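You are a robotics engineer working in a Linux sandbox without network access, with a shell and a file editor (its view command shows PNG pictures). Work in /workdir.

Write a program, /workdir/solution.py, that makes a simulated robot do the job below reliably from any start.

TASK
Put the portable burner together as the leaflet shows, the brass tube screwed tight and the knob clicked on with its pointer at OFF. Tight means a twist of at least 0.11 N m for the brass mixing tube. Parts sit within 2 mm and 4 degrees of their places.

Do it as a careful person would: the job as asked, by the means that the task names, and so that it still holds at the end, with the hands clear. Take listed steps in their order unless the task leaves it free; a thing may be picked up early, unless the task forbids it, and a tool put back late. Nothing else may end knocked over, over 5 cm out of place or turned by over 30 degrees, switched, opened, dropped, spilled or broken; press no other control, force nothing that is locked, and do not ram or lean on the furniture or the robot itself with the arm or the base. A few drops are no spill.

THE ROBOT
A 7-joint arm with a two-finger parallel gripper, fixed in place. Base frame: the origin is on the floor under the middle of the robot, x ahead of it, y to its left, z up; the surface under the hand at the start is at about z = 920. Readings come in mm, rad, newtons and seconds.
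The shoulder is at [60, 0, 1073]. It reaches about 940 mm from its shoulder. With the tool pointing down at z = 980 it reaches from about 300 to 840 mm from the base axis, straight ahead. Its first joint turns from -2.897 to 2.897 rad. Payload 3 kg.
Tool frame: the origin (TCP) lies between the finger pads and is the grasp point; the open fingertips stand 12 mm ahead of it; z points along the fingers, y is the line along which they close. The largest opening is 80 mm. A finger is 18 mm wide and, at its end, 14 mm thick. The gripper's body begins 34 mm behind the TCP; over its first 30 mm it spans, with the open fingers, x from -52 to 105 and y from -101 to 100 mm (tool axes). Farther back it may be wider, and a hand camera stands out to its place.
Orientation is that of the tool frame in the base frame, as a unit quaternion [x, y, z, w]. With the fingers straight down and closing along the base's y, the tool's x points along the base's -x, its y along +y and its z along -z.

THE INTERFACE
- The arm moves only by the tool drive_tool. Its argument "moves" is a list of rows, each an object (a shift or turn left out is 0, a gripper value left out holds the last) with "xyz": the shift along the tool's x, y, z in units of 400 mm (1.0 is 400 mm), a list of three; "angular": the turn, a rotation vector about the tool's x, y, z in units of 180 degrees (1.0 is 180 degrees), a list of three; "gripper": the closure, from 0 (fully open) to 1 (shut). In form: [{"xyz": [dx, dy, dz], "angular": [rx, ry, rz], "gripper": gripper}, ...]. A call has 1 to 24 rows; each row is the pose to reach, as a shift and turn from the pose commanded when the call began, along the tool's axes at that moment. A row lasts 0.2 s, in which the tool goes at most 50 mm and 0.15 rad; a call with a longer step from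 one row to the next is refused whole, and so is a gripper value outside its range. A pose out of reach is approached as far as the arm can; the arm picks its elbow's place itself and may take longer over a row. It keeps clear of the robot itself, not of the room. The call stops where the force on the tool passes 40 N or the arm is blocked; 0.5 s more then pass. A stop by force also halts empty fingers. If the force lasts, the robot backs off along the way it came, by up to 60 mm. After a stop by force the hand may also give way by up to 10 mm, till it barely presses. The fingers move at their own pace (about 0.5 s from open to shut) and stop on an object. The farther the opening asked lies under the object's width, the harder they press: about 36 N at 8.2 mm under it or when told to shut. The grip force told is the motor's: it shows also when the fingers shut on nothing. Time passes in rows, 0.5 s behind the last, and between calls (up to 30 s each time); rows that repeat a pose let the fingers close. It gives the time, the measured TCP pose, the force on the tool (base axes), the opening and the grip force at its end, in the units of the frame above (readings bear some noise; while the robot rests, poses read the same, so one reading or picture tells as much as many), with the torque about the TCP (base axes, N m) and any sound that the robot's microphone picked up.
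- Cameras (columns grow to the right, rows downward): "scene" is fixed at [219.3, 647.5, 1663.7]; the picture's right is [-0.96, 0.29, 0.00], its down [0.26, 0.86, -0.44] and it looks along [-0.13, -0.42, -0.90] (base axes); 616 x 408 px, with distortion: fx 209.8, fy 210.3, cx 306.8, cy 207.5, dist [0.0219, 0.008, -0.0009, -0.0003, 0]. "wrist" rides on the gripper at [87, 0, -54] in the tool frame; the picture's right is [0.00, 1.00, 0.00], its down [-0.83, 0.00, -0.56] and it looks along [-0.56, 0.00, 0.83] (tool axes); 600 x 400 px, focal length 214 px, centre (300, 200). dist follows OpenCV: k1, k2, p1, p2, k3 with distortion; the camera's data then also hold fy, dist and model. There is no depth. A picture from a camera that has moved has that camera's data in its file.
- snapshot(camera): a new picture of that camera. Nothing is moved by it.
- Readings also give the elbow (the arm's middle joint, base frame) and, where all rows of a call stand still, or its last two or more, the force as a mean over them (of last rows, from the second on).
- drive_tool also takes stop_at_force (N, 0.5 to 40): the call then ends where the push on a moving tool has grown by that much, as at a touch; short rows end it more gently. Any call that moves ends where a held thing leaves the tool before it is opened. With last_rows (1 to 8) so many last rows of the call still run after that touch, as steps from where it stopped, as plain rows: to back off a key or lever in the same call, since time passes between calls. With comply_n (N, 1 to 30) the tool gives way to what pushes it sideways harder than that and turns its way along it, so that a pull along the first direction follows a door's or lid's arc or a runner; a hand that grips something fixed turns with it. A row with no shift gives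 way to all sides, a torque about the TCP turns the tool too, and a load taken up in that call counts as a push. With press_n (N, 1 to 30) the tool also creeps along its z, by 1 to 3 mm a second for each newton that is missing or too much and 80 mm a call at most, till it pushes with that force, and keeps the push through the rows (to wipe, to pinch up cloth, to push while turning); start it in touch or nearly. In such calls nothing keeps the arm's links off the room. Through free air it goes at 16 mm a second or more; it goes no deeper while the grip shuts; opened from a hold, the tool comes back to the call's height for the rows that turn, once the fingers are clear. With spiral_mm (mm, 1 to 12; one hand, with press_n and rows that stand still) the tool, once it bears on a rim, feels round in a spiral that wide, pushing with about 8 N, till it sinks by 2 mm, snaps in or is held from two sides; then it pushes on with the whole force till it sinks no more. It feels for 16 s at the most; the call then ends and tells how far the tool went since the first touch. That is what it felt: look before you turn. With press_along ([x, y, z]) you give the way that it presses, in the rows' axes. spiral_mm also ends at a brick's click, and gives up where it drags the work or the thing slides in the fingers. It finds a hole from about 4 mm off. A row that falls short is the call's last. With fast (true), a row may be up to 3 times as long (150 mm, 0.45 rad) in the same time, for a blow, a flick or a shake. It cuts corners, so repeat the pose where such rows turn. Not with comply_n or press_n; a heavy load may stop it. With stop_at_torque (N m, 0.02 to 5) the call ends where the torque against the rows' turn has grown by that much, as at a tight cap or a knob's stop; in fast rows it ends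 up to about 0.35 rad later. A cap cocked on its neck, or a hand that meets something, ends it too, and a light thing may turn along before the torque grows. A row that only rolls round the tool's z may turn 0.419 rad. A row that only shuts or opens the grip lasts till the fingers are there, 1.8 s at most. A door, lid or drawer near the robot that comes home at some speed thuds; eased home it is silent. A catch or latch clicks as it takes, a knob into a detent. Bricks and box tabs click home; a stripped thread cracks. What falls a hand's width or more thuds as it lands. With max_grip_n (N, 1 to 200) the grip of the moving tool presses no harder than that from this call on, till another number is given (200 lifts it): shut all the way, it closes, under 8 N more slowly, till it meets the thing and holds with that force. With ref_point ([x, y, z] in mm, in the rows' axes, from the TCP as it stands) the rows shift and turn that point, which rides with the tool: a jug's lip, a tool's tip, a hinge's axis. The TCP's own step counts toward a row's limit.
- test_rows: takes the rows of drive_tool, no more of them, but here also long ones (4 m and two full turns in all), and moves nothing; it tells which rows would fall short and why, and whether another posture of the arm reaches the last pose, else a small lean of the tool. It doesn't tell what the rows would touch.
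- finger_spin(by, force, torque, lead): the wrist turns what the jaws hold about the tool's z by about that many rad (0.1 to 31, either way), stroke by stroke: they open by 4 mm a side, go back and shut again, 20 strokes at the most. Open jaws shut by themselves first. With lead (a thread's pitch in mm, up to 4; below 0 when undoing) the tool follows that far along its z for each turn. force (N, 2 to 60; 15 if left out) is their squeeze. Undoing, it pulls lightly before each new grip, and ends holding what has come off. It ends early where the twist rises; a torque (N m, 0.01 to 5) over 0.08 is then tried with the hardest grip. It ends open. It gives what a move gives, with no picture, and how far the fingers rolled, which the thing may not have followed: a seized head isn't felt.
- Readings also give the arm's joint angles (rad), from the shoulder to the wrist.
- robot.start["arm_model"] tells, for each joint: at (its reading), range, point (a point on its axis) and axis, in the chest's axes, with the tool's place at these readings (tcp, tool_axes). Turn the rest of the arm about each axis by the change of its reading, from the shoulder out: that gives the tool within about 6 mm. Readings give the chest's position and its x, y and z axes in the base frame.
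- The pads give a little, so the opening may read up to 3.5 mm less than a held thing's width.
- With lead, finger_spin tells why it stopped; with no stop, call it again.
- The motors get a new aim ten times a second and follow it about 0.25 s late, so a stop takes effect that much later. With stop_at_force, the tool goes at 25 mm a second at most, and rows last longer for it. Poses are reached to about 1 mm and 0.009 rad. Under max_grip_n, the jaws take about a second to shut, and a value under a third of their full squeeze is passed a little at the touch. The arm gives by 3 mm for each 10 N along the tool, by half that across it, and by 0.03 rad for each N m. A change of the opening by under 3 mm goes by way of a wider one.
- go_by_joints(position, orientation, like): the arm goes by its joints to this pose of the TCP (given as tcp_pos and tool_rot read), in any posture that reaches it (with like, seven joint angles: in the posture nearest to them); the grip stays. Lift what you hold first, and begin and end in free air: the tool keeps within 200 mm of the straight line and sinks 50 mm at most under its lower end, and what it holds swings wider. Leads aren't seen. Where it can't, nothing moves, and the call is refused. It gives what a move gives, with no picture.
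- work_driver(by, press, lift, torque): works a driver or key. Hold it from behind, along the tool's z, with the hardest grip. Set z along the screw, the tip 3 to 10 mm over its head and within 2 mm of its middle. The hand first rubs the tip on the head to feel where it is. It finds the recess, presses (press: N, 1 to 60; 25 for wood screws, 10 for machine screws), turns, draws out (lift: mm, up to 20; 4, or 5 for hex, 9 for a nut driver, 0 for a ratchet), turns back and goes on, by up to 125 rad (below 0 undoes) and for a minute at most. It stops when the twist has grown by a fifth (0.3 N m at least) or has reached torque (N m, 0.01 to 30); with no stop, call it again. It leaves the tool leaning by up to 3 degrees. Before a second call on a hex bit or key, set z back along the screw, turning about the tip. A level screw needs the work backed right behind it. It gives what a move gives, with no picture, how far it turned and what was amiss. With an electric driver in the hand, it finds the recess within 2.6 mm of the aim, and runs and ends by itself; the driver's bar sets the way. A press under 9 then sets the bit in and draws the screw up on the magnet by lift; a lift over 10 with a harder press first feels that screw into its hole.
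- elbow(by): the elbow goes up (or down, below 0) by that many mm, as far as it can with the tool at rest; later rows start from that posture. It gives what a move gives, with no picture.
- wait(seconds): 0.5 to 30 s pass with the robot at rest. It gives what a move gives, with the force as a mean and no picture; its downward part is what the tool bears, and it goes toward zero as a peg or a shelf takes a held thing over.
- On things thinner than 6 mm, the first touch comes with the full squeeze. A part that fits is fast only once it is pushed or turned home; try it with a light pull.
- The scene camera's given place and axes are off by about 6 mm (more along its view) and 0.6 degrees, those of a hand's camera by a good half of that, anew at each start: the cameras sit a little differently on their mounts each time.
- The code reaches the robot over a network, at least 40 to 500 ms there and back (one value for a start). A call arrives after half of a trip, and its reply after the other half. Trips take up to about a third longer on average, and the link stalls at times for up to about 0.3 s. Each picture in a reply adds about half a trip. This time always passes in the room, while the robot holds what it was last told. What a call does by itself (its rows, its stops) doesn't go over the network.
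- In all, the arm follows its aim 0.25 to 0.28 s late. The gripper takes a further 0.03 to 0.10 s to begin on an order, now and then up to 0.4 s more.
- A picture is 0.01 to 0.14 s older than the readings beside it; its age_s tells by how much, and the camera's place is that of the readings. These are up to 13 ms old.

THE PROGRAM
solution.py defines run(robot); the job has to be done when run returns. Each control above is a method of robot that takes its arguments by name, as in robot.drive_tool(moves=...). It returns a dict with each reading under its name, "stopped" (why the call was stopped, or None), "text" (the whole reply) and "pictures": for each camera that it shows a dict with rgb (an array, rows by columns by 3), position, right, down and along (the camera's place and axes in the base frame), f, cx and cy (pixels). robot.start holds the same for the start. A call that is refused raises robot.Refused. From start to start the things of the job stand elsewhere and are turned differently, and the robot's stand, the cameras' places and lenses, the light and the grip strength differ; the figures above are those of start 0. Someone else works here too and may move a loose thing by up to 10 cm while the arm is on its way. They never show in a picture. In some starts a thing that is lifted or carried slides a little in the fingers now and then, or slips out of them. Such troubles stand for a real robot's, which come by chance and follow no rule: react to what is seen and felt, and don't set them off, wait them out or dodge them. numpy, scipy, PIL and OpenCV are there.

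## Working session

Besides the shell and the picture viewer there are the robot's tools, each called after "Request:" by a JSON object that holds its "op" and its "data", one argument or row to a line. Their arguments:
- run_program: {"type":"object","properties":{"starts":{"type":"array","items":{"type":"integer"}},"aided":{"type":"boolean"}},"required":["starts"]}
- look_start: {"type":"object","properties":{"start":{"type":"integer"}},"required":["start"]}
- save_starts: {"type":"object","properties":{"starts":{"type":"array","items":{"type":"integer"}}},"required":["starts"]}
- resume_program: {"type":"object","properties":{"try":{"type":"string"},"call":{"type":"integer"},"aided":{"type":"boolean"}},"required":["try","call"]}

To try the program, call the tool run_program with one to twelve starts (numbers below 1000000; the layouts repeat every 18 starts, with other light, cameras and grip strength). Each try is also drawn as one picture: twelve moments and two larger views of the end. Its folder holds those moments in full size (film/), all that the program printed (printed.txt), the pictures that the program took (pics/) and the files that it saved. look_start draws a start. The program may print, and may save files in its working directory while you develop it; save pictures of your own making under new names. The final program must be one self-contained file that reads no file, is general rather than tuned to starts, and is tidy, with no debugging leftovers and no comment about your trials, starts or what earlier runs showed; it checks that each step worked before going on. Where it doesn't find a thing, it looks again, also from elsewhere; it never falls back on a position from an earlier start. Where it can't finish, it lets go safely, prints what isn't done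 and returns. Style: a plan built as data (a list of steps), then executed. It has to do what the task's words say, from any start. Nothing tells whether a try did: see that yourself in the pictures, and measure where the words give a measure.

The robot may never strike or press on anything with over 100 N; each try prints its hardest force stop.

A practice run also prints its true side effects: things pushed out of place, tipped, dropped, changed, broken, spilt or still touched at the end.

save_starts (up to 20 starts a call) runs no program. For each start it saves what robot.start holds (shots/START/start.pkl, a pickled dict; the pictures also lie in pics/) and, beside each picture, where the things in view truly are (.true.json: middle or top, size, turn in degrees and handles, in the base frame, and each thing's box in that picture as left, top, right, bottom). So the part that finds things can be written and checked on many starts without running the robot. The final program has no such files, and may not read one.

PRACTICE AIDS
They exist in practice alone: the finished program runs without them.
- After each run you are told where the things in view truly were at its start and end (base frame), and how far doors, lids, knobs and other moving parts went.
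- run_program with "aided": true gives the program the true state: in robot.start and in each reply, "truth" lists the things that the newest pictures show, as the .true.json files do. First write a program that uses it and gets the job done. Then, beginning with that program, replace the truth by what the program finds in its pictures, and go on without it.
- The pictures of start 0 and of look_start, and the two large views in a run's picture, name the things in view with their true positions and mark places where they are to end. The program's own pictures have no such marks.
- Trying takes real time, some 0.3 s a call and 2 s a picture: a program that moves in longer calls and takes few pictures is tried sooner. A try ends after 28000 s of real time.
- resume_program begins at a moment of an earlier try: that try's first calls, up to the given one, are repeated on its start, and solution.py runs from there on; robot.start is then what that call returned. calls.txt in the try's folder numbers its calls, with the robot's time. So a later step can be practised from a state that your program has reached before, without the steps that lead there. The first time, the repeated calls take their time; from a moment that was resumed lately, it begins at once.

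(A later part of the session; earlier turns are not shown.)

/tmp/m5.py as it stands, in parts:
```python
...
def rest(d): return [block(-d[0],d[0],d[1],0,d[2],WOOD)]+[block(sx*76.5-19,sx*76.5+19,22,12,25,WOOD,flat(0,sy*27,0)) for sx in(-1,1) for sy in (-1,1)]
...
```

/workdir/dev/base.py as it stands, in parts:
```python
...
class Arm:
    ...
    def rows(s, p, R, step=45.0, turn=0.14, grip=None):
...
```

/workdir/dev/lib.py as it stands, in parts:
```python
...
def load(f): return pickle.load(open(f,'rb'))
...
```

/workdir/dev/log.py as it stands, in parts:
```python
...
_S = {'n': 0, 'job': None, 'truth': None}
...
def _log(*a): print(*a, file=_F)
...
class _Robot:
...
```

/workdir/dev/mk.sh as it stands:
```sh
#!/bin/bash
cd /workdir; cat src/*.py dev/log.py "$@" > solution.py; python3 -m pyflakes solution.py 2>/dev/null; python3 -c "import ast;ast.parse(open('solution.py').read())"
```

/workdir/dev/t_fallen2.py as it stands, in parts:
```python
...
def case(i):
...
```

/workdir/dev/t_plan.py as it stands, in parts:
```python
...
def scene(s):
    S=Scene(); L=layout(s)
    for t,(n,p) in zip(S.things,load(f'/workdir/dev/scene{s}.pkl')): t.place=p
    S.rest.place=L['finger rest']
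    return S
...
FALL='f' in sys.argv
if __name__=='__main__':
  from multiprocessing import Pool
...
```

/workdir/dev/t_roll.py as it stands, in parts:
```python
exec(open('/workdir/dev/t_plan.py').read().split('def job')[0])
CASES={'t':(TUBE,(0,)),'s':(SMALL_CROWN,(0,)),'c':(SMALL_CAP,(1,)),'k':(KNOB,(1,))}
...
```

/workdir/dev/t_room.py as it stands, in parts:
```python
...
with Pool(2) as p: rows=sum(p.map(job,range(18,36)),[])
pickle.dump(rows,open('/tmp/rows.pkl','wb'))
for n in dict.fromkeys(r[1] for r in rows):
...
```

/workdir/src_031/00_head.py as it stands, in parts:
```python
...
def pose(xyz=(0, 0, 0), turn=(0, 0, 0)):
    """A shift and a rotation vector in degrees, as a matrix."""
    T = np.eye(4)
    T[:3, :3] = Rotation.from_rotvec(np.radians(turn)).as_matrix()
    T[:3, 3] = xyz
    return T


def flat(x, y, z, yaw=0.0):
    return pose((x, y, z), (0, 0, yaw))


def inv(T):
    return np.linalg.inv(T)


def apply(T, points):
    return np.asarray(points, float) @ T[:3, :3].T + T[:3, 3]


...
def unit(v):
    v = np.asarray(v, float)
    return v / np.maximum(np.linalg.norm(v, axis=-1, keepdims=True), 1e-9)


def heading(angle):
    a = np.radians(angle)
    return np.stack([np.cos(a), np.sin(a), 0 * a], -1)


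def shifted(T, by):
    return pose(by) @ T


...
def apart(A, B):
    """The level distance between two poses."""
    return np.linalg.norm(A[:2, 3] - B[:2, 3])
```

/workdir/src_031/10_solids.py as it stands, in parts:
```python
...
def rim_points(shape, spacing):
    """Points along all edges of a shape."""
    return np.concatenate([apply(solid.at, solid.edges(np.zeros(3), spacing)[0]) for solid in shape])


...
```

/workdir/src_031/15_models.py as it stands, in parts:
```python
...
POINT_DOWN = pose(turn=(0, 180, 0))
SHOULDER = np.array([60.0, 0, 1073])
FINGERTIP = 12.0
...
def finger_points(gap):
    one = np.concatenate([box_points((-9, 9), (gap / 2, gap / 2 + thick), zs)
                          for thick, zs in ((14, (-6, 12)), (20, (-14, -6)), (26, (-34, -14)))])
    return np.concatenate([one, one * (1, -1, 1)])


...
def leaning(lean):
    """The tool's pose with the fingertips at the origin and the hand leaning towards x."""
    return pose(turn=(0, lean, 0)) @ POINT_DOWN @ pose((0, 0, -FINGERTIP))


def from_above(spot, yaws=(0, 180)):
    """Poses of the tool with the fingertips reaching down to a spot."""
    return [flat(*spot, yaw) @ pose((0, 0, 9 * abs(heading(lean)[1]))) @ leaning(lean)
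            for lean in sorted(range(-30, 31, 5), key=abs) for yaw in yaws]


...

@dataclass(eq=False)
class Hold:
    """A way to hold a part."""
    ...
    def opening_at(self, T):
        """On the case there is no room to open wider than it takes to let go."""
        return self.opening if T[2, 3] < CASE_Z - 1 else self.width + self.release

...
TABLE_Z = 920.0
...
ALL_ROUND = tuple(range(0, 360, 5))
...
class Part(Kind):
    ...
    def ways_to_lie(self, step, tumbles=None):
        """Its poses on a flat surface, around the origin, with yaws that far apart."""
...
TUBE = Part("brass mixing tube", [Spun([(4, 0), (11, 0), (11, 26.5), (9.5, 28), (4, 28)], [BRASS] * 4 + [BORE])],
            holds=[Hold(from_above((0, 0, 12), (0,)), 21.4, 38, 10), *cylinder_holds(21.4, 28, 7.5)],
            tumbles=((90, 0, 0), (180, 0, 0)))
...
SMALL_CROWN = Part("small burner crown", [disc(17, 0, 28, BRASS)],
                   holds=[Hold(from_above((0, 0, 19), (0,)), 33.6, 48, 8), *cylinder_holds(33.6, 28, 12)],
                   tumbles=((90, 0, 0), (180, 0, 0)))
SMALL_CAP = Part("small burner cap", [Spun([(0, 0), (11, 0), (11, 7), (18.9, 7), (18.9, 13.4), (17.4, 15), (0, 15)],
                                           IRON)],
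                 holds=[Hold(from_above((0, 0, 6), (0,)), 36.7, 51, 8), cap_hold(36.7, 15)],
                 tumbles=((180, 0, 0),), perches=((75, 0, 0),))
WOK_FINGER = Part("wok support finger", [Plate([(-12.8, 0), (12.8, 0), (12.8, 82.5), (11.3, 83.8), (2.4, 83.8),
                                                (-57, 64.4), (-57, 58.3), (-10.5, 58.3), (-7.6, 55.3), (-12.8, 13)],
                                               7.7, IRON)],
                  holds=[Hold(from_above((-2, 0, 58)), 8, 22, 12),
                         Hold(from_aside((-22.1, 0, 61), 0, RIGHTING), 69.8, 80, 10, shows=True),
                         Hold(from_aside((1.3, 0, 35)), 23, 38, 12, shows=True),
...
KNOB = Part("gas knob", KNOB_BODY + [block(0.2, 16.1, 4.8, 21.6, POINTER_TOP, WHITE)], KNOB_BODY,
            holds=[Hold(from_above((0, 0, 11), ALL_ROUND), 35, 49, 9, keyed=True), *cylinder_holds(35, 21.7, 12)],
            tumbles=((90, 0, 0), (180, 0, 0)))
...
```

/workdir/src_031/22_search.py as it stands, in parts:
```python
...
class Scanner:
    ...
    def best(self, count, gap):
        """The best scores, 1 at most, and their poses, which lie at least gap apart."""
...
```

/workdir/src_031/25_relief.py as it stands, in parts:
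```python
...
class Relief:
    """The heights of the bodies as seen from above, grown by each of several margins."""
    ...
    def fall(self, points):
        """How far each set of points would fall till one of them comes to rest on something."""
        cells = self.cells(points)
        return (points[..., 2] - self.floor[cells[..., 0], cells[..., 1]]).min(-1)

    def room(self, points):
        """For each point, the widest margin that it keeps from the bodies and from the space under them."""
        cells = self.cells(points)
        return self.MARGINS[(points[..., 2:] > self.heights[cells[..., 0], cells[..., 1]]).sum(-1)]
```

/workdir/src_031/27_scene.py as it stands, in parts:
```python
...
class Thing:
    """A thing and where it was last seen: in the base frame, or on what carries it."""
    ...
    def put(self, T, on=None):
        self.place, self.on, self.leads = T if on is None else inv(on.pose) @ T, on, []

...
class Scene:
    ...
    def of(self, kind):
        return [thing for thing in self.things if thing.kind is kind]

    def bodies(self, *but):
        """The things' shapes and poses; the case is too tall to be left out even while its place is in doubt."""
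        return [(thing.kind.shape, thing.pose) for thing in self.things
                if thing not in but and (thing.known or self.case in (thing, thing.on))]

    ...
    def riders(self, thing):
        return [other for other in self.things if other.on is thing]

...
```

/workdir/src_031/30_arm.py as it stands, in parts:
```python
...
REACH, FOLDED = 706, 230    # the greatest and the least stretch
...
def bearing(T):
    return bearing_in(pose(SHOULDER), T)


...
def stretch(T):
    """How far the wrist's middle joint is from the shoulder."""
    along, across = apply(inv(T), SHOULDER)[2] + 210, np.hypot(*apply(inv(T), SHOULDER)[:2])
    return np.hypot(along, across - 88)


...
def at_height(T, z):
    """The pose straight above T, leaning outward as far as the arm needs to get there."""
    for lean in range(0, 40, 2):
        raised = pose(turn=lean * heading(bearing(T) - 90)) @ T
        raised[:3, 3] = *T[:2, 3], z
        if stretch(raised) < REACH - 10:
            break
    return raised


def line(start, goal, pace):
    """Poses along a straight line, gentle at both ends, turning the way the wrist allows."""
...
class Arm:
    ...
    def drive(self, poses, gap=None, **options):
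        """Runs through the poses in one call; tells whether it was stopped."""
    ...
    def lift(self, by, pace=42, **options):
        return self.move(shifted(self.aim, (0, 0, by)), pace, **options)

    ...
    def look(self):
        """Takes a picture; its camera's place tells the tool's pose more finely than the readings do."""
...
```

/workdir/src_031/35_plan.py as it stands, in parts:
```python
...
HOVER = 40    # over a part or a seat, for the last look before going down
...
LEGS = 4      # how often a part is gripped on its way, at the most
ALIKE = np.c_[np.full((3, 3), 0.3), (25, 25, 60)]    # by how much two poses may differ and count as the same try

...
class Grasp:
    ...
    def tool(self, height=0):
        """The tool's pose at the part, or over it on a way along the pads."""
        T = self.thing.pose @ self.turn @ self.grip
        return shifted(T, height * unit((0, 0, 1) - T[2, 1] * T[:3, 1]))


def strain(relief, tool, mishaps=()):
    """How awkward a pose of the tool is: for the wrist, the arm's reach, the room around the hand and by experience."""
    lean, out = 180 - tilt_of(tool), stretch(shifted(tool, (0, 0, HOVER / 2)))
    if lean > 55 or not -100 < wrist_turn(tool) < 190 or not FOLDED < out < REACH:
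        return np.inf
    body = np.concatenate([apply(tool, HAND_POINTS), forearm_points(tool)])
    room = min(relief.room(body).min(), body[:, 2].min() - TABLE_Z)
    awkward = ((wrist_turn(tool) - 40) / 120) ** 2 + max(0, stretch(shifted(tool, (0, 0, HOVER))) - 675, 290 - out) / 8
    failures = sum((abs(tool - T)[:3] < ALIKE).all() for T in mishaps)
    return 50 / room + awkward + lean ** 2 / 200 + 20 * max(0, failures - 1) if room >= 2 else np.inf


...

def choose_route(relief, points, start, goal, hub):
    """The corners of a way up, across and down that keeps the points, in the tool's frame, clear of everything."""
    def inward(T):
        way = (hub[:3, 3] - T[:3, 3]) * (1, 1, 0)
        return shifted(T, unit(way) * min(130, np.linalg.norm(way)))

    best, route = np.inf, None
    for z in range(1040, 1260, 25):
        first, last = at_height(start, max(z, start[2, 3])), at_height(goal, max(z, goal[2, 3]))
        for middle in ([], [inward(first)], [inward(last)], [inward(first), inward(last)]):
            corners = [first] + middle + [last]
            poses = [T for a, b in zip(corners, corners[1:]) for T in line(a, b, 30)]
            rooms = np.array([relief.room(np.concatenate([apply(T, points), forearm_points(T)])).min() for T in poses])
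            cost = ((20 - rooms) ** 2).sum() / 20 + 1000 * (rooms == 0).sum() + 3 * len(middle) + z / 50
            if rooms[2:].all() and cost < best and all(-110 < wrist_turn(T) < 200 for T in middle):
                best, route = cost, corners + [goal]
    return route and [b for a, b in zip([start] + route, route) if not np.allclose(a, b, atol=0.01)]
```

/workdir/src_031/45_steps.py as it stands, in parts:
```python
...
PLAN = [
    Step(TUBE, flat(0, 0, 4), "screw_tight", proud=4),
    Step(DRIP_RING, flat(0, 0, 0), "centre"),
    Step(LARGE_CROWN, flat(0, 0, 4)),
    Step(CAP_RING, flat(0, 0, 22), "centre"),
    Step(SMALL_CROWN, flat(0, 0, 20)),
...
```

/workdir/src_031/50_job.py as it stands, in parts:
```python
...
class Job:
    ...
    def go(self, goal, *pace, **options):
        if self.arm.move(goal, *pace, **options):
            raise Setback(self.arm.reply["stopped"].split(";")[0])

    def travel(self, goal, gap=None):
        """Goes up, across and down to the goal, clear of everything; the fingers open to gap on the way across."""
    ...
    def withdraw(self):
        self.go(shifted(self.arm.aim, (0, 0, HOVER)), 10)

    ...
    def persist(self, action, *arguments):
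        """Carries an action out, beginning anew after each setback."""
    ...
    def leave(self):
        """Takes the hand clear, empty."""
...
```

```bash
cd /workdir; export OMP_NUM_THREADS=1 OPENBLAS_NUM_THREADS=1; cat > dev/t_mc.py <<'EOF'
exec(open('/workdir/dev/t_plan.py').read().split('def job')[0])
def pickable(S,t,but=()):
    relief,unbuilt=Relief(S.bodies(t,*but)),Relief(S.bodies(t,*S.riders(S.case),*but))
    for h in t.kind.holds:
        F=finger_points(h.opening_at(t.pose))
        for g in h.grips[::36 if h.keyed else 1] if not h.keyed else from_above((0,0,11),(0,)):
            for a in t.kind.turns:
                T=t.pose@flat(0,0,0,a)@g
                if T[2,2]>-.5: continue
                P=apply(T,F)
                if P[:,2].min()<TABLE_Z+1 or not unbuilt.room(P).min(): continue
                if strain(relief,T)<np.inf and strain(relief,shifted(T,HOVER*unit((0,0,1)-T[2,1]*T[:3,1])))<np.inf: return True
    return False
ODDS={TUBE:(.25,.7,.05),SMALL_CROWN:(.5,.45,.05),SMALL_CAP:(.5,0,.5),KNOB:(.45,.15,.4),WOK_FINGER:(0,1,0)}
def drops(s,N):
    S=scene(s); rng=np.random.default_rng(s); woks=S.of(WOK_FINGER)
    for st in PLAN:
        kind=st.part; seat=Thing(kind,st.seat,S.case); t=woks.pop() if kind is WOK_FINGER else S.of(kind)[0]
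        home=t.pose; R=Relief(S.bodies(t)); rim=rim_points(kind.shape,5)
        for k in range(0 if kind not in ODDS else N//4 if kind is WOK_FINGER else N):
            mode=rng.choice(3,p=ODDS[kind]); tum=[(0,0,0),(rng.choice([90,-90]),0,0),(180,0,0)][mode]
            while True:
                way=flat(0,0,0,rng.uniform(0,360))@kind.ways_to_lie(360,(tum,))[0]
                a=0 if rng.random()<.6 else rng.random(); at=(1-a)*home[:2,3]+a*seat.pose[:2,3]; d=rng.normal(0,50,2)
                free=lambda p: R.room(apply(shifted(way,(*p,920)),rim)).min()>0
                path=[at+d*u for u in np.linspace(0,1,60)]; ok=[free(p) for p in path]
                if not any(ok): continue
                i=ok.index(True); j=next((j for j in range(i,60) if not ok[j]),60)-1
                if j<59: j=max(i,j-int(rng.uniform(0,15)/np.linalg.norm(d)*60))
                break
            t.put(shifted(way,(*path[j],920))); yield S,t,seat,mode
        t.put(seat.pose,S.case)
def job(s):
    out=[]
    for S,t,seat,mode in drops(s,N):
        r=pickable(S,t); row=[s%18,t.kind.name,r,mode]
        if not r:
            row+=[pickable(S,t,[o for o in S.things if o is not t and isinstance(o.kind,Part) and o.on is not S.case]),np.linalg.norm(t.pose[:2,3]-(60,0)).round(),apply(inv(S.case.pose),t.pose[:3,3])[:2].round(),apply(inv(S.rest.pose),t.pose[:3,3])[:2].round(),[(u.place,S.things.index(u.on) if u.on else None) for u in S.things],S.things.index(t)]
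        out.append(row)
    return out
if __name__=='__main__':
    N=16
    from multiprocessing import Pool
    with Pool(2) as p: rows=sum(p.map(job,range(18,36)),[])
    pickle.dump(rows,open('/tmp/rows.pkl','wb'))
    for n in dict.fromkeys(r[1] for r in rows):
        for m in range(3):
            r=[x for x in rows if x[1]==n and x[3]==m]; bad=[x for x in r if not x[2]]
            if r: print(n,m,len(r),'bad',len(bad),'unblock helps',sum(x[4] for x in bad))
    for x in rows:
        if not x[2]: print(x[0],x[1][-6:],*x[3:8])
EOF
time python dev/t_mc.py
```

```text
brass mixing tube 0 69 bad 3 unblock helps 3
brass mixing tube 1 203 bad 51 unblock helps 31
brass mixing tube 2 16 bad 0 unblock helps 0
small burner crown 0 136 bad 0 unblock helps 0
small burner crown 1 137 bad 27 unblock helps 12
small burner crown 2 15 bad 0 unblock helps 0
small burner cap 0 133 bad 6 unblock helps 6
small burner cap 2 155 bad 25 unblock helps 11
wok support finger 1 288 bad 108 unblock helps 27
gas knob 0 136 bad 0 unblock helps 0
gas knob 1 38 bad 0 unblock helps 0
gas knob 2 114 bad 3 unblock helps 0
0 g tube 1 True 646.0 [330. -14.] [ 34. -85.]
0 g tube 1 False 700.0 [387.   6.] [ 89. -60.]
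0 g tube 1 True 594.0 [163.  39.] [-138.  -49.]
0 g tube 1 True 559.0 [140.  11.] [-158.  -79.]
0 g tube 1 True 650.0 [342. -19.] [ 46. -89.]
0 finger 1 False 796.0 [366. 151.] [53. 82.]
0 finger 1 False 484.0 [131. -69.] [-159. -159.]
0 finger 1 False 585.0 [157.  31.] [-143.  -57.]
0 finger 1 False 816.0 [467.  90.] [160.  32.]
0 finger 1 True 599.0 [174.  38.] [-126.  -49.]
0 finger 1 False 696.0 [180. 143.] [-131.   56.]
0 finger 1 False 522.0 [185. -57.] [-107. -142.]
0 finger 1 True 607.0 [177.  46.] [-125.  -40.]
0 finger 1 False 610.0 [250.   5.] [-48. -74.]
1 g tube 1 True 368.0 [180. -54.] [ -84. -140.]
1 g tube 1 False 286.0 [ 126. -122.] [-140. -206.]
1  crown 1 True 425.0 [205.  -2.] [-58. -89.]
1  crown 1 False 441.0 [189.  20.] [-73. -66.]
1  crown 1 True 454.0 [216.  24.] [-46. -63.]
1  crown 1 True 426.0 [160.  14.] [-102.  -71.]
1  crown 1 True 416.0 [220. -19.] [ -43. -106.]
1  crown 1 True 382.0 [136. -26.] [-127. -110.]
1  crown 1 False 415.0 [147.   6.] [-116.  -79.]
1 er cap 2 True 394.0 [170. -23.] [ -93. -109.]
1 finger 1 True 416.0 [139.  10.] [-123.  -75.]
1 finger 1 True 436.0 [241.  -7.] [-22. -94.]
1 finger 1 False 521.0 [ 27. 125.] [-232.   43.]
1 s knob 2 False 209.0 [  15. -189.] [-253. -270.]
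2 g tube 1 False 419.0 [149. -71.] [-159. -103.]
2  crown 1 True 756.0 [375. 197.] [ 81. 152.]
2 finger 1 False 555.0 [425. -95.] [ 115. -143.]
2 finger 1 False 521.0 [ 385. -102.] [  74. -147.]
2 finger 1 False 559.0 [352. -23.] [ 46. -67.]
2 finger 1 False 581.0 [417. -49.] [109. -96.]
2 finger 1 True 648.0 [170. 161.] [-125.  127.]
2 finger 1 True 597.0 [210.  97.] [-89.  61.]
3 finger 1 False 823.0 [331. 256.] [51. 99.]
3 finger 1 False 919.0 [445. 310.] [157. 168.]
3 finger 1 True 645.0 [125. 126.] [-135.  -59.]
3 finger 1 False 659.0 [ 80. 145.] [-182.  -46.]
3 finger 1 False 824.0 [240. 287.] [-44. 116.]
3 finger 1 False 692.0 [ -6. 179.] [-272.  -24.]
3 finger 1 False 711.0 [ 83. 197.] [-187.    6.]
4 g tube 1 True 625.0 [155.   2.] [-89. -70.]
4 g tube 1 True 615.0 [207. -20.] [-33. -73.]
4 g tube 1 True 607.0 [239. -38.] [  3. -80.]
4  crown 1 False 808.0 [ 77. 193.] [-225.   86.]
4  crown 1 True 749.0 [107. 132.] [-177.   38.]
4  crown 1 True 742.0 [134. 123.] [-148.   38.]
4 er cap 0 True 667.0 [411. -54.] [171. -39.]
4 er cap 2 False 636.0 [ 464. -132.] [247. -95.]
4 er cap 2 True 601.0 [151. -22.] [-85. -93.]
4 er cap 2 False 755.0 [460.  20.] [193.  46.]
4 finger 1 False 703.0 [437. -28.] [188.  -6.]
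4 finger 1 True 599.0 [208. -36.] [-27. -88.]
4 finger 1 True 587.0 [128. -33.] [-103. -111.]
4 finger 1 False 710.0 [151.  89.] [-121.   11.]
4 finger 1 False 695.0 [129.  76.] [-137.   -8.]
4 finger 1 False 636.0 [207.   2.] [-40. -52.]
4 finger 1 False 757.0 [ 21. 143.] [-262.   20.]
4 finger 1 False 895.0 [121. 278.] [-211.  180.]
4 s knob 2 False 615.0 [ 465. -160.] [ 256. -122.]
5 g tube 1 False 569.0 [148. -11.] [-103. -157.]
5 finger 1 False 660.0 [133.  86.] [-129.  -62.]
5 finger 1 False 524.0 [150. -58.] [ -95. -203.]
5 finger 1 False 805.0 [431. 120.] [161.   8.]
5 finger 1 True 604.0 [148.  25.] [-107. -120.]
5 finger 1 True 645.0 [240.  38.] [-18. -96.]
5 finger 1 True 798.0 [131. 228.] [-149.   78.]
5 finger 1 False 679.0 [131. 106.] [-134.  -43.]
6 g tube 1 True 534.0 [151. -11.] [-104.  -55.]
6 g tube 1 False 433.0 [ 133. -110.] [-122. -155.]
6  crown 1 False 693.0 [450.  39.] [196.  -8.]
6  crown 1 True 589.0 [425. -71.] [ 170. -118.]
6  crown 1 False 613.0 [411. -32.] [156. -79.]
6  crown 1 False 630.0 [439. -30.] [184. -77.]
6  crown 1 False 657.0 [444.  -1.] [190. -48.]
6 er cap 2 True 701.0 [320. 115.] [66. 69.]
6 finger 1 True 662.0 [377.  47.] [123.   0.]
6 finger 1 True 547.0 [210. -10.] [-45. -55.]
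6 finger 1 False 541.0 [284. -43.] [ 29. -89.]
7 g tube 0 True 426.0 [135. -82.] [-129.  -68.]
7 g tube 1 True 443.0 [179. -82.] [-86. -76.]
7 g tube 1 False 415.0 [132. -92.] [-133.  -77.]
7 g tube 0 True 468.0 [193. -62.] [-68. -58.]
7 g tube 1 True 449.0 [175. -73.] [-88. -66.]
7 g tube 1 True 455.0 [170. -65.] [-91. -57.]
7 g tube 1 True 464.0 [191. -64.] [-71. -60.]
7 g tube 1 False 454.0 [156. -60.] [-104.  -50.]
7 g tube 1 True 443.0 [169. -77.] [-95. -70.]
7 g tube 1 False 435.0 [168. -86.] [-97. -78.]
7 g tube 1 True 449.0 [186. -79.] [-78. -74.]
7  crown 1 False 639.0 [106. 147.] [-116.  163.]
7  crown 1 False 696.0 [118. 204.] [-95. 216.]
7  crown 1 False 614.0 [ 42. 131.] [-182.  159.]
7 er cap 2 False 570.0 [161.  62.] [-77.  69.]
7 er cap 2 True 597.0 [175.  86.] [-59.  90.]
7 er cap 2 False 568.0 [152.  62.] [-86.  71.]
7 er cap 2 False 566.0 [150.  61.] [-88.  71.]
7 finger 1 False 246.0 [  55. -244.] [-237. -213.]
7 finger 1 False 625.0 [439. -52.] [176. -93.]
7 finger 1 False 646.0 [180. 136.] [-46. 139.]
7 finger 1 False 477.0 [212. -61.] [-50. -61.]
8 g tube 1 True 515.0 [232. -35.] [-53. -58.]
8 g tube 1 True 513.0 [170. -23.] [-113.  -40.]
8 g tube 1 True 499.0 [197. -42.] [-88. -61.]
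8 g tube 1 True 506.0 [207. -37.] [-77. -58.]
8 g tube 1 True 515.0 [216. -30.] [-68. -51.]
8 g tube 1 True 449.0 [161. -86.] [-128. -102.]
8 g tube 1 True 488.0 [174. -49.] [-112.  -66.]
8 g tube 1 True 488.0 [124. -43.] [-160.  -55.]
8 g tube 1 False 482.0 [159. -52.] [-127.  -68.]
8  crown 1 True 624.0 [160.  91.] [-111.   74.]
8  crown 1 False 585.0 [154.  52.] [-122.   36.]
8 er cap 2 True 563.0 [354. -32.] [ 70. -68.]
8 er cap 0 True 515.0 [161. -19.] [-121.  -35.]
8 er cap 2 False 579.0 [457. -82.] [ 167. -127.]
8 finger 1 False 764.0 [371. 180.] [108. 142.]
8 finger 1 True 709.0 [460.  76.] [186.  29.]
8 finger 1 False 511.0 [134. -20.] [-148.  -34.]
8 finger 1 False 662.0 [467.  15.] [187. -32.]
8 finger 1 False 682.0 [160. 149.] [-106.  132.]
8 finger 1 False 601.0 [149.  68.] [-125.   53.]
8 finger 1 False 419.0 [ 163. -116.] [-129. -132.]
9 g tube 1 True 588.0 [205.  19.] [-50. -68.]
9 er cap 2 True 747.0 [170. 191.] [-75. 105.]
9 er cap 2 True 755.0 [303. 161.] [55. 68.]
9 er cap 2 True 758.0 [301. 165.] [54. 72.]
9 er cap 2 True 818.0 [314. 225.] [ 70. 131.]
9 er cap 2 True 759.0 [290. 170.] [43. 78.]
9 finger 1 False 696.0 [379.  60.] [126. -37.]
9 finger 1 False 799.0 [399. 166.] [151.  68.]
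9 finger 1 False 520.0 [197. -50.] [ -62. -138.]
9 finger 1 False 673.0 [110. 126.] [-139.   43.]
9 finger 1 False 762.0 [300. 170.] [53. 77.]
9 finger 1 False 693.0 [ 61. 150.] [-187.   70.]
10 g tube 1 True 524.0 [159. -57.] [ -33. -146.]
10 g tube 1 False 549.0 [125. -22.] [ -80. -132.]
10 er cap 2 False 624.0 [ 472. -145.] [283. -69.]
10 er cap 2 True 561.0 [149. -15.] [ -62. -114.]
10 er cap 2 False 655.0 [471. -97.] [259. -28.]
10 finger 1 True 729.0 [388.  63.] [108.  71.]
10 finger 1 True 793.0 [382. 139.] [ 66. 135.]
10 finger 1 False 648.0 [-203.   56.] [-404. -224.]
10 finger 1 False 564.0 [134.  -9.] [ -78. -116.]
10 finger 1 False 695.0 [ 77. 134.] [-198.  -20.]
10 finger 1 False 738.0 [115. 172.] [-183.   32.]
10 finger 1 False 751.0 [227. 160.] [-79.  76.]
10 finger 1 False 667.0 [135.  96.] [-129.  -24.]
10 finger 1 False 595.0 [153.  18.] [-75. -83.]
10 finger 1 False 610.0 [125.  40.] [-110.  -78.]
11 g tube 1 False 413.0 [151. -76.] [ -57. -210.]
11 finger 1 False 801.0 [458. 197.] [192. 116.]
11 finger 1 False 433.0 [140. -51.] [ -73. -188.]
11 finger 1 False 529.0 [139.  51.] [-92. -88.]
12 g tube 1 False 634.0 [130.  65.] [-152.  -37.]
12 g tube 1 False 579.0 [131.   9.] [-153.  -93.]
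12  crown 1 False 623.0 [ 437. -111.] [ 148. -225.]
12  crown 1 False 666.0 [447. -63.] [ 160. -177.]
12 finger 1 False 803.0 [315. 183.] [38. 74.]
12 finger 1 True 561.0 [206. -34.] [ -80. -139.]
12 finger 1 False 813.0 [402. 150.] [123.  38.]
12 finger 1 True 641.0 [166.  64.] [-116.  -39.]
12 finger 1 True 592.0 [127.  23.] [-157.  -79.]
12 finger 1 False 549.0 [139. -25.] [-147. -127.]
12 finger 1 False 759.0 [207. 174.] [-71.  70.]
12 finger 1 True 809.0 [283. 202.] [ 7. 94.]
12 finger 1 False 715.0 [146. 144.] [-133.   42.]
12 finger 1 False 701.0 [ 87. 140.] [-192.   39.]
12 finger 1 False 748.0 [209. 162.] [-69.  57.]
12 finger 1 False 578.0 [202. -14.] [ -83. -118.]
12 s knob 2 False 612.0 [ 459. -151.] [ 168. -266.]
13 g tube 1 True 454.0 [ 170. -115.] [-95. -86.]
13 g tube 1 False 445.0 [ 148. -118.] [-117.  -86.]
13 g tube 0 True 469.0 [135. -90.] [-126.  -56.]
13 g tube 1 True 429.0 [ 171. -141.] [ -98. -112.]
13  crown 1 True 636.0 [179.  72.] [-60.  98.]
13 er cap 2 False 601.0 [162.  40.] [-81.  68.]
13 er cap 2 False 601.0 [150.  42.] [-92.  72.]
13 er cap 2 False 810.0 [432. 157.] [202. 146.]
13 er cap 0 True 610.0 [144.  53.] [-98.  84.]
13 finger 1 False 740.0 [380. 104.] [144. 101.]
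13 finger 1 False 382.0 [ 178. -195.] [ -98. -166.]
13 finger 1 False 695.0 [380.  53.] [137.  50.]
13 finger 1 False 607.0 [205.  35.] [-39.  57.]
13 finger 1 False 692.0 [132. 138.] [-97. 170.]
14 g tube 1 False 302.0 [ 149. -148.] [-236. -180.]
14 g tube 1 True 421.0 [127.  -9.] [-194.  -45.]
14 g tube 1 True 424.0 [125.  -5.] [-194.  -41.]
14 g tube 1 False 372.0 [130. -61.] [-214.  -94.]
14 er cap 0 True 488.0 [176.  45.] [-127.  -18.]
14 finger 1 True 382.0 [135. -52.] [-206.  -88.]
14 finger 1 False 431.0 [194. -24.] [-141.  -89.]
14 finger 1 False 614.0 [426.  32.] [  93. -140.]
14 finger 1 True 408.0 [123. -22.] [-203.  -55.]
14 finger 1 False 546.0 [161. 112.] [-111.   49.]
15 g tube 1 False 461.0 [125. -91.] [-192. -153.]
15 g tube 1 False 475.0 [138. -78.] [-178. -143.]
15  crown 1 False 838.0 [178. 282.] [-75. 205.]
15  crown 1 False 841.0 [199. 282.] [-54. 201.]
15 finger 1 False 578.0 [209.  13.] [-91. -66.]
15 finger 1 True 612.0 [163.  57.] [-129.  -14.]
16 finger 1 True 508.0 [207.  -9.] [ -50. -109.]
16 finger 1 True 457.0 [155. -34.] [-100. -138.]
16 finger 1 False 454.0 [153. -36.] [-102. -141.]
16 finger 1 False 560.0 [134.  97.] [-131.  -10.]
17 g tube 1 False 423.0 [ 128. -109.] [-162. -148.]
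17 g tube 1 True 435.0 [ 152. -113.] [-138. -153.]
17 g tube 1 False 441.0 [ 153. -106.] [-138. -146.]
17 g tube 1 True 539.0 [204. -21.] [-85. -62.]
17  crown 1 True 543.0 [208. -19.] [-80. -60.]
17 er cap 2 False 845.0 [363. 242.] [ 81. 197.]
17 er cap 0 True 595.0 [165.  73.] [-122.   32.]
17 er cap 2 False 867.0 [381. 256.] [ 98. 211.]
17 er cap 0 True 746.0 [358. 120.] [72. 76.]
17 er cap 2 False 862.0 [441. 202.] [157. 155.]
17 finger 1 False 790.0 [396. 146.] [111. 100.]
17 finger 1 False 746.0 [394.  87.] [108.  41.]
17 finger 1 True 515.0 [141.  -6.] [-148.  -46.]
17 finger 1 False 601.0 [150.  87.] [-136.   47.]
17 finger 1 False 557.0 [150.  37.] [-138.   -3.]
17 finger 1 False 542.0 [139.  27.] [-148.  -13.]
17 finger 1 False 501.0 [206. -72.] [ -84. -113.]
real	3m58.794s
user	6m41.497s
sys	0m36.600s
```

```bash
cd /workdir; cat > dev/x_drag.py <<'EOF'

def _truth(job, kind):
    job.arm.look(); return [(t['centre'], t['yaw'], t['tilt']) for t in _S['truth'] or [] if t['name'] == kind.name]
def run(robot):
    try:
        job = Job(_Robot(robot)); job.persist(job.survey); arm = job.arm
        for kind, (cant, lean), force in ((SMALL_CAP, (0, 0), 5), (SMALL_CAP, (0, 25), 5), (SMALL_CAP, (20, 0), 5), (SMALL_CROWN, (0, 0), 5), (KNOB, (0, 20), 3), (TUBE, (0, 0), 5)):
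            thing = job.scene.of(kind)[0]; R = Relief(job.scene.bodies(thing)); top = apply(thing.pose, (0, 0, kind.height))
            tip = np.array([(x, y, 12) for x in (-9, 0, 9) for y in (-14, 0, 14)]); best = (np.inf,)
            for yaw in range(0, 360, 15):
                T = flat(0, 0, 0, yaw) @ pose(turn=(cant, lean, 0)) @ POINT_DOWN; P = apply(T, tip); T = shifted(T, top - P[P[:, 2] < P[:, 2].min() + .1].mean(0))
                for way in range(0, 360, 30):
                    by = 30 * heading(way)
                    if min(R.room(apply(shifted(thing.pose, u * by), kind.rim)).min() for u in (.5, 1)) < 8: continue
                    c = strain(R, T) + strain(R, shifted(T, by)) + apart(shifted(T, by), job.hub) / 300
                    if c < best[0]: best = c, T, by
            if best[0] == np.inf: print(kind.name, 'none'); continue
            _, T, by = best
            job.travel(shifted(T, (0, 0, 40)), 0); a = _truth(job, kind)
            job.go(shifted(T, (0, 0, 12)), 10); arm.lift(-18, 2, stop_at_force=3); z = (arm.pose - T)[2, 3]
            down = arm.aim[:3, :3].T @ (0, 0, -1); p0 = arm.pose
            arm.drive([arm.aim] * 4 + line(arm.aim, shifted(arm.aim, by), 4), press_n=force, press_along=down.tolist())
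            F = arm.reply['wrist_force']; went = (arm.pose - p0)[:3, 3]
            job.withdraw(); b = _truth(job, kind)
            print(kind.name[-5:], cant, lean, 'dz', z.round(1), 'by', by.round(), 'went', went.round(), 'F', F, 'moved', np.subtract(b[0][0], a[0][0]) if a and b else None, a and a[0][1:], b and b[0][1:])
            if b: thing.put(flat(*b[0][0][:2], 920))
        job.leave()
    except Exception: _log(_tb.format_exc()); print(_tb.format_exc()[-600:])
EOF
dev/mk.sh dev/x_drag.py
```

```text
(no output)
```

Request:
{"op": "run_program", "data": {
  "starts": [2,5],
  "aided": true
}}

```text
start 2: the program ran to its end; ended at 178 s after 69 calls; force stops 0; side effects: none; picture: runs/034_start2/film.png
truly, at the start (base frame, mm): portable burner case middle [505.0, 52.0, 957.0], turned -85.0 degrees; drip ring middle [437.0, 278.0, 928.0], turned -88.0 degrees; large burner crown middle [437.0, 434.0, 932.0], turned -76.0 degrees; cap ring middle [429.0, 580.0, 927.0], turned 100.0 degrees; small burner crown middle [745.0, -241.0, 934.0], turned -150.0 degrees; small burner cap middle [376.0, -228.0, 927.0], turned 143.0 degrees; wok support finger middle [556.0, -194.0, 974.0], turned 98.0 degrees; wok support finger middle [610.0, -187.0, 974.0], turned 98.0 degrees; wok support finger middle [571.0, -304.0, 974.0], turned -82.0 degrees; wok support finger middle [625.0, -297.0, 974.0], turned -82.0 degrees; brass mixing tube middle [440.0, -134.0, 934.0], turned -80.0 degrees; gas knob middle [491.0, -243.0, 931.0], turned 166.0 degrees; finger rest middle [591.0, -245.0, 932.0], turned -82.0 degrees
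truly, at the end (base frame, mm): portable burner case middle [505.0, 52.0, 957.0], turned -85.0 degrees; drip ring middle [437.0, 278.0, 928.0], turned -88.0 degrees; large burner crown middle [437.0, 434.0, 932.0], turned -76.0 degrees; cap ring middle [429.0, 580.0, 927.0], turned 100.0 degrees; small burner crown middle [744.0, -212.0, 934.0], turned -150.0 degrees; small burner cap middle [404.0, -173.0, 927.0], turned 143.0 degrees; wok support finger middle [556.0, -194.0, 974.0], turned 98.0 degrees; wok support finger middle [610.0, -187.0, 974.0], turned 98.0 degrees; wok support finger middle [571.0, -304.0, 974.0], turned -82.0 degrees; wok support finger middle [625.0, -297.0, 974.0], turned -82.0 degrees; brass mixing tube middle [413.0, -133.0, 934.0], turned -80.0 degrees; gas knob middle [470.0, -244.0, 931.0], turned 167.0 degrees; finger rest middle [591.0, -245.0, 932.0], turned -82.0 degrees
r cap 0 0 dz 0.2 by [ 0. 30.  0.] went [ 0. 29.  0.] F [-0.3, -2.2, 6.2] moved [ 0. 29.  0.] (143.0, 0) (143.0, 0)
r cap 0 25 dz 0.1 by [30.  0.  0.] went [30. -0.  0.] F [-2.4, 1.3, 6.8] moved [28. -1.  0.] (143.0, 0) (143.0, 0)
r cap 20 0 dz 0.0 by [ 0. 30.  0.] went [ 1. 28. -0.] F [0.8, -1.6, 5.2] moved [ 0. 27.  0.] (143.0, 0) (143.0, 0)
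crown 0 0 dz 0.2 by [ 0. 30.  0.] went [ 0. 28.  0.] F [-0.3, -2.2, 3.7] moved [-1. 29.  0.] (-150.0, 0) (-150.0, 0)
 knob 0 20 dz 0.5 by [-30.   0.   0.] went [-30.   0.  -0.] F [-0.4, 0.7, 3.9] moved [-21.  -1.   0.] (166.0, 0) (167.0, 0)
 tube 0 0 dz 0.4 by [-30.   0.   0.] went [-29.   1.  -0.] F [2.1, 0.1, 6.0] moved [-27.   1.   0.] (-80.0, 0) (-80.0, 0)

start 5: the program ran to its end; ended at 163 s after 69 calls; force stops 0; side effects: none; picture: runs/034_start5/film.png
truly, at the start (base frame, mm): portable burner case middle [601.0, 0.0, 957.0], turned -90.0 degrees; drip ring middle [547.0, 224.0, 928.0], turned -98.0 degrees; large burner crown middle [560.0, 399.0, 932.0], turned -76.0 degrees; cap ring middle [619.0, 545.0, 927.0], turned 145.0 degrees; small burner crown middle [609.0, -344.0, 934.0], turned -76.0 degrees; small burner cap middle [595.0, -208.0, 927.0], turned -105.0 degrees; wok support finger middle [732.0, -211.0, 974.0], turned 83.0 degrees; wok support finger middle [785.0, -217.0, 974.0], turned 83.0 degrees; wok support finger middle [719.0, -321.0, 974.0], turned -97.0 degrees; wok support finger middle [773.0, -327.0, 974.0], turned -97.0 degrees; brass mixing tube middle [483.0, -180.0, 934.0], turned -135.0 degrees; gas knob middle [662.0, -281.0, 931.0], turned 3.0 degrees
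truly, at the end (base frame, mm): portable burner case middle [601.0, 0.0, 957.0], turned -90.0 degrees; drip ring middle [547.0, 224.0, 928.0], turned -98.0 degrees; large burner crown middle [560.0, 399.0, 932.0], turned -76.0 degrees; cap ring middle [619.0, 545.0, 927.0], turned 145.0 degrees; small burner crown middle [595.0, -318.0, 934.0], turned -76.0 degrees; small burner cap middle [521.0, -183.0, 927.0], turned -105.0 degrees; wok support finger middle [732.0, -211.0, 974.0], turned 83.0 degrees; wok support finger middle [785.0, -217.0, 974.0], turned 83.0 degrees; wok support finger middle [719.0, -321.0, 974.0], turned -97.0 degrees; wok support finger middle [773.0, -327.0, 974.0], turned -97.0 degrees; brass mixing tube middle [464.0, -168.0, 934.0], turned -135.0 degrees; gas knob middle [663.0, -262.0, 931.0], turned 4.0 degrees; finger rest middle [752.0, -269.0, 932.0], turned -97.0 degrees
r cap 0 0 dz 0.2 by [-30.   0.   0.] went [-29.   0.   0.] F [2.2, -0.5, 5.3] moved [-30.   0.   0.] (-105.0, 0) (-105.0, 0)
r cap 0 25 dz 0.4 by [-30.   0.   0.] went [-29.  -1.  -0.] F [1.1, -0.1, 4.1] moved [-30.  -1.   0.] (-105.0, 0) (-105.0, 0)
r cap 20 0 dz 0.1 by [-15.  26.   0.] went [-14.  27.  -0.] F [0.4, -1.2, 4.7] moved [-14.  26.   0.] (-105.0, 0) (-105.0, 0)
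crown 0 0 dz 0.2 by [-15.  26.   0.] went [-14.  25.   0.] F [1.4, -1.8, 5.5] moved [-14.  26.   0.] (-76.0, 0) (-76.0, 0)
 knob 0 20 dz 0.6 by [ 0. 30.  0.] went [-0. 30. -0.] F [-0.6, -0.8, 2.9] moved [ 1. 19.  0.] (3.0, 0) (4.0, 0)
 tube 0 0 dz 0.1 by [-26.  15.   0.] went [-25.  15.   0.] F [2.1, -0.8, 3.4] moved [-19.  12.   0.] (-135.0, 0) (-135.0, 0)
```

```bash
cd /workdir; export OMP_NUM_THREADS=1 OPENBLAS_NUM_THREADS=1; cat > dev/ed.py <<'EOF'
def sub(f, a, b):
    f='/workdir/src/'+f; s = open(f).read(); assert s.count(a) == 1, (f, a, s.count(a)); open(f, 'w').write(s.replace(a, b))
EOF
python - <<'EOF'
exec(open('/workdir/dev/ed.py').read())
sub('35_plan.py','''        """The tool's pose at the part, or over it on a way along the pads."""
        T = self.thing.pose @ self.turn @ self.grip
        return shifted(T, height * unit((0, 0, 1) - T[2, 1] * T[:3, 1]))
''','''        return raised(self.thing.pose @ self.turn @ self.grip, height)


def raised(tool, height):
    """A pose over that of the tool, on a way along the pads."""
    return shifted(tool, height * unit((0, 0, 1) - tool[2, 1] * tool[:3, 1]))
''')
sub('30_arm.py','''        raised = pose(turn=lean * heading(bearing(T) - 90)) @ T
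        raised[:3, 3] = *T[:2, 3], z
        if stretch(raised) < REACH - 10:
            break
    return raised
''','''        above = pose(turn=lean * heading(bearing(T) - 90)) @ T
        above[:3, 3] = *T[:2, 3], z
        if stretch(above) < REACH - 10:
            break
    return above
''')
sub('35_plan.py','''            return np.inf
        return strain(relief, tool, scene.mishaps) + sum(''','''            return np.inf
        if abs(tool[2, 1]) > 0.02 and strain(relief, raised(tool, HOVER)) == np.inf:
            return np.inf
        return strain(relief, tool, scene.mishaps) + sum(''')
sub('35_plan.py','(25, 25, 60)]','(25, 25, 200)]')
sub('35_plan.py','''def choose_route(''','''def openness(relief, place):
    """How much room the hand has around a place that a part rests on, and how well it reaches there."""
    around = [radius * heading(ALL_ROUND) + (0, 0, z) for radius, z in ((25, 5), (50, 5), (50, 45), (100, 45))]
    out = np.linalg.norm((place - SHOULDER)[:2])
    return relief.room(place + np.concatenate(around)).mean() - max(0, out - 620, 360 - out) / 20


def choose_drag(scene, thing):
    """The tool's poses that slide a part to a more open place with the shut fingertips on its top, or None."""
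    kind, relief = thing.kind, Relief(scene.bodies(thing))
    rim, fingers, axis = apply(thing.pose, kind.rim), finger_points(0), thing.pose[:3, 2]
    spot = apply(thing.pose @ kind.holds[0].grips[0], (0, 0, FINGERTIP))
    foot, top = np.array([*spot[:2], rim[:, 2].min()]), np.array([*spot[:2], rim[:, 2].max()])
    rolls = len(kind.turns) > 1 and abs(axis[2]) < 0.5

    def clear(tool):
        return relief.room(apply(tool, fingers)).all() and strain(relief, tool) < np.inf

    ways = [unit(sign * axis * (1, 1, 0)) for sign in (1, -1)] if rolls else heading(ALL_ROUND[::3])
    paths = [np.outer(np.arange(10, far + 1, 10), way) for way in ways for far in range(20, 121, 20)]
    front = min(FRONT, apply(inv(scene.case.pose), foot)[1] - 5)
    paths = [path for path in paths if (abs(relief.fall(rim + path[:, None]) - 12) < 15).all()
             and apply(inv(scene.case.pose), foot + path[-1])[1] > front]
    tools = [flat(*top, yaw) @ tip for tip in TIPTOES for yaw in ALL_ROUND[::3]]
    tools = sorted(filter(clear, tools), key=lambda tool: strain(relief, tool, scene.mishaps))
    for path in sorted(paths, key=lambda path: len(path) / 20 - openness(relief, foot + path[-1])):
        if openness(relief, foot + path[-1]) > openness(relief, foot) + 0.5:
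            for tool in tools:
                if all(clear(shifted(tool, step)) for step in path[::-2]):
                    return tool, shifted(tool, path[-1])
    return None


def choose_route(''')
sub('35_plan.py','''ALIKE =''','''FRONT = -165  # in the case's frame: up to this y there is sure to be counter
ALIKE =''')
sub('15_models.py','''@dataclass(eq=False)
class Hold:''','''# Poses of the tool with the end of the shut fingers, or one edge of it, on the origin.
TIPTOES = [leaning(lean) @ pose((-9 * np.sign(lean), 0, 0)) for lean in range(-45, 46, 15)] + [
    pose(turn=(cant, 0, 0)) @ leaning(0) @ pose((0, 14 * np.sign(cant), 0)) for cant in (-30, -15, 15, 30)]


@dataclass(eq=False)
class Hold:''')
EOF
cat > dev/t_mc2.py <<'EOF'
exec(open('/workdir/dev/t_mc.py').read().split("if __name__")[0])
print([round(apply(T,finger_points(0))[:,2].min(),1) for T in TIPTOES])
rows=[r for r in load('/tmp/rows.pkl') if not r[2]]
def build(r):
    S=Scene()
    for t,(p,on) in zip(S.things,r[-2]): t.place=p; t.on=None if on is None else S.things[on]
    return S,S.things[r[-1]]
def job(r):
    S,t=build(r); t0=time.process_time(); res='stuck'
    for k in range(3):
        d=choose_drag(S,t)
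        if d is None: res='nodrag'; break
        t.put(shifted(t.pose,(d[1]-d[0])[:3,3]))
        if pickable(S,t): res='ok'; break
    return r[0],r[1][-6:],r[3],res,k,r[4],*r[5:8],apply(inv(S.case.pose),t.pose[:3,3])[:2].round(),round(time.process_time()-t0)
if __name__=='__main__':
    from multiprocessing import Pool
    with Pool(2) as p: out=p.map(job,rows)
    from collections import Counter
    print(sorted(Counter((o[1],o[3]) for o in out).items()), max(o[-1] for o in out))
    for i,o in enumerate(out):
        if o[3]!='ok': print(i,*o)
EOF
time python dev/t_mc2.py
```

```text
[np.float64(-12.7), np.float64(-9.0), np.float64(-4.7), np.float64(-0.0), np.float64(-4.7), np.float64(-9.0), np.float64(-12.7), np.float64(0.0), np.float64(0.0), np.float64(0.0), np.float64(0.0)]
[((' crown', 'nodrag'), 10), ((' crown', 'ok'), 17), (('er cap', 'nodrag'), 7), (('er cap', 'ok'), 24), (('finger', 'nodrag'), 30), (('finger', 'ok'), 78), (('g tube', 'nodrag'), 13), (('g tube', 'ok'), 41), (('s knob', 'nodrag'), 1), (('s knob', 'ok'), 2)] 1
5 0 finger 1 nodrag 0 False 796.0 [366. 151.] [53. 82.] [366. 151.] 0
8 0 finger 1 nodrag 0 False 816.0 [467.  90.] [160.  32.] [467.  90.] 0
17 1  crown 1 nodrag 0 False 441.0 [189.  20.] [-73. -66.] [189.  20.] 0
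19 1  crown 1 nodrag 0 True 426.0 [160.  14.] [-102.  -71.] [160.  14.] 0
22 1  crown 1 nodrag 1 False 415.0 [147.   6.] [-116.  -79.] [136. -33.] 1
26 1 finger 1 nodrag 0 False 521.0 [ 27. 125.] [-232.   43.] [ 27. 125.] 0
27 1 s knob 2 nodrag 0 False 209.0 [  15. -189.] [-253. -270.] [  15. -189.] 0
29 2  crown 1 nodrag 1 True 756.0 [375. 197.] [ 81. 152.] [371. 157.] 1
36 3 finger 1 nodrag 0 False 823.0 [331. 256.] [51. 99.] [331. 256.] 0
37 3 finger 1 nodrag 0 False 919.0 [445. 310.] [157. 168.] [445. 310.] 0
39 3 finger 1 nodrag 1 False 659.0 [ 80. 145.] [-182.  -46.] [ 20. 198.] 1
44 4 g tube 1 nodrag 0 True 615.0 [207. -20.] [-33. -73.] [207. -20.] 0
46 4  crown 1 nodrag 0 False 808.0 [ 77. 193.] [-225.   86.] [ 77. 193.] 0
52 4 er cap 2 nodrag 0 False 755.0 [460.  20.] [193.  46.] [460.  20.] 0
53 4 finger 1 nodrag 1 False 703.0 [437. -28.] [188.  -6.] [427. -67.] 1
54 4 finger 1 nodrag 0 True 599.0 [208. -36.] [-27. -88.] [208. -36.] 0
57 4 finger 1 nodrag 1 False 695.0 [129.  76.] [-137.   -8.] [129. 116.] 1
59 4 finger 1 nodrag 2 False 757.0 [ 21. 143.] [-262.   20.] [138. 153.] 1
60 4 finger 1 nodrag 1 False 895.0 [121. 278.] [-211.  180.] [111. 239.] 1
65 5 finger 1 nodrag 0 False 805.0 [431. 120.] [161.   8.] [431. 120.] 0
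70 6 g tube 1 nodrag 0 True 534.0 [151. -11.] [-104.  -55.] [151. -11.] 0
72 6  crown 1 nodrag 0 False 693.0 [450.  39.] [196.  -8.] [450.  39.] 0
75 6  crown 1 nodrag 0 False 630.0 [439. -30.] [184. -77.] [439. -30.] 0
78 6 finger 1 nodrag 1 True 662.0 [377.  47.] [123.   0.] [372.  27.] 1
85 7 g tube 1 nodrag 0 True 449.0 [175. -73.] [-88. -66.] [175. -73.] 0
86 7 g tube 1 nodrag 0 True 455.0 [170. -65.] [-91. -57.] [170. -65.] 0
87 7 g tube 1 nodrag 0 True 464.0 [191. -64.] [-71. -60.] [191. -64.] 0
88 7 g tube 1 nodrag 0 False 454.0 [156. -60.] [-104.  -50.] [156. -60.] 0
91 7 g tube 1 nodrag 1 True 449.0 [186. -79.] [-78. -74.] [ 242. -100.] 1
95 7 er cap 2 nodrag 0 False 570.0 [161.  62.] [-77.  69.] [161.  62.] 0
104 8 g tube 1 nodrag 0 True 513.0 [170. -23.] [-113.  -40.] [170. -23.] 0
110 8 g tube 1 nodrag 2 True 488.0 [124. -43.] [-160.  -55.] [164. -47.] 1
112 8  crown 1 nodrag 0 True 624.0 [160.  91.] [-111.   74.] [160.  91.] 0
113 8  crown 1 nodrag 1 False 585.0 [154.  52.] [-122.   36.] [172.  45.] 1
117 8 finger 1 nodrag 0 False 764.0 [371. 180.] [108. 142.] [371. 180.] 0
118 8 finger 1 nodrag 2 True 709.0 [460.  76.] [186.  29.] [470.  -3.] 1
119 8 finger 1 nodrag 0 False 511.0 [134. -20.] [-148.  -34.] [134. -20.] 0
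124 9 g tube 1 nodrag 0 True 588.0 [205.  19.] [-50. -68.] [205.  19.] 0
126 9 er cap 2 nodrag 0 True 755.0 [303. 161.] [55. 68.] [303. 161.] 0
127 9 er cap 2 nodrag 0 True 758.0 [301. 165.] [54. 72.] [301. 165.] 0
133 9 finger 1 nodrag 0 False 673.0 [110. 126.] [-139.   43.] [110. 126.] 0
134 9 finger 1 nodrag 1 False 762.0 [300. 170.] [53. 77.] [180. 164.] 1
135 9 finger 1 nodrag 1 False 693.0 [ 61. 150.] [-187.   70.] [ 44. 139.] 1
145 10 finger 1 nodrag 0 False 695.0 [ 77. 134.] [-198.  -20.] [ 77. 134.] 0
146 10 finger 1 nodrag 0 False 738.0 [115. 172.] [-183.   32.] [115. 172.] 0
147 10 finger 1 nodrag 0 False 751.0 [227. 160.] [-79.  76.] [227. 160.] 0
148 10 finger 1 nodrag 0 False 667.0 [135.  96.] [-129.  -24.] [135.  96.] 0
152 11 finger 1 nodrag 0 False 801.0 [458. 197.] [192. 116.] [458. 197.] 0
156 12 g tube 1 nodrag 1 False 579.0 [131.   9.] [-153.  -93.] [141.  27.] 1
159 12 finger 1 nodrag 0 False 803.0 [315. 183.] [38. 74.] [315. 183.] 0
161 12 finger 1 nodrag 0 False 813.0 [402. 150.] [123.  38.] [402. 150.] 0
165 12 finger 1 nodrag 1 False 759.0 [207. 174.] [-71.  70.] [168. 185.] 1
167 12 finger 1 nodrag 1 False 715.0 [146. 144.] [-133.   42.] [ 88. 128.] 1
168 12 finger 1 nodrag 0 False 701.0 [ 87. 140.] [-192.   39.] [ 87. 140.] 0
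173 13 g tube 1 nodrag 0 False 445.0 [ 148. -118.] [-117.  -86.] [ 148. -118.] 0
177 13 er cap 2 nodrag 0 False 601.0 [162.  40.] [-81.  68.] [162.  40.] 0
178 13 er cap 2 nodrag 0 False 601.0 [150.  42.] [-92.  72.] [150.  42.] 0
179 13 er cap 2 nodrag 0 False 810.0 [432. 157.] [202. 146.] [432. 157.] 0
189 14 g tube 1 nodrag 0 False 372.0 [130. -61.] [-214.  -94.] [130. -61.] 0
199 15  crown 1 nodrag 1 False 841.0 [199. 282.] [-54. 201.] [264. 206.] 1
200 15 finger 1 nodrag 0 False 578.0 [209.  13.] [-91. -66.] [209.  13.] 0
real	0m56.101s
user	1m35.585s
sys	0m9.057s
```

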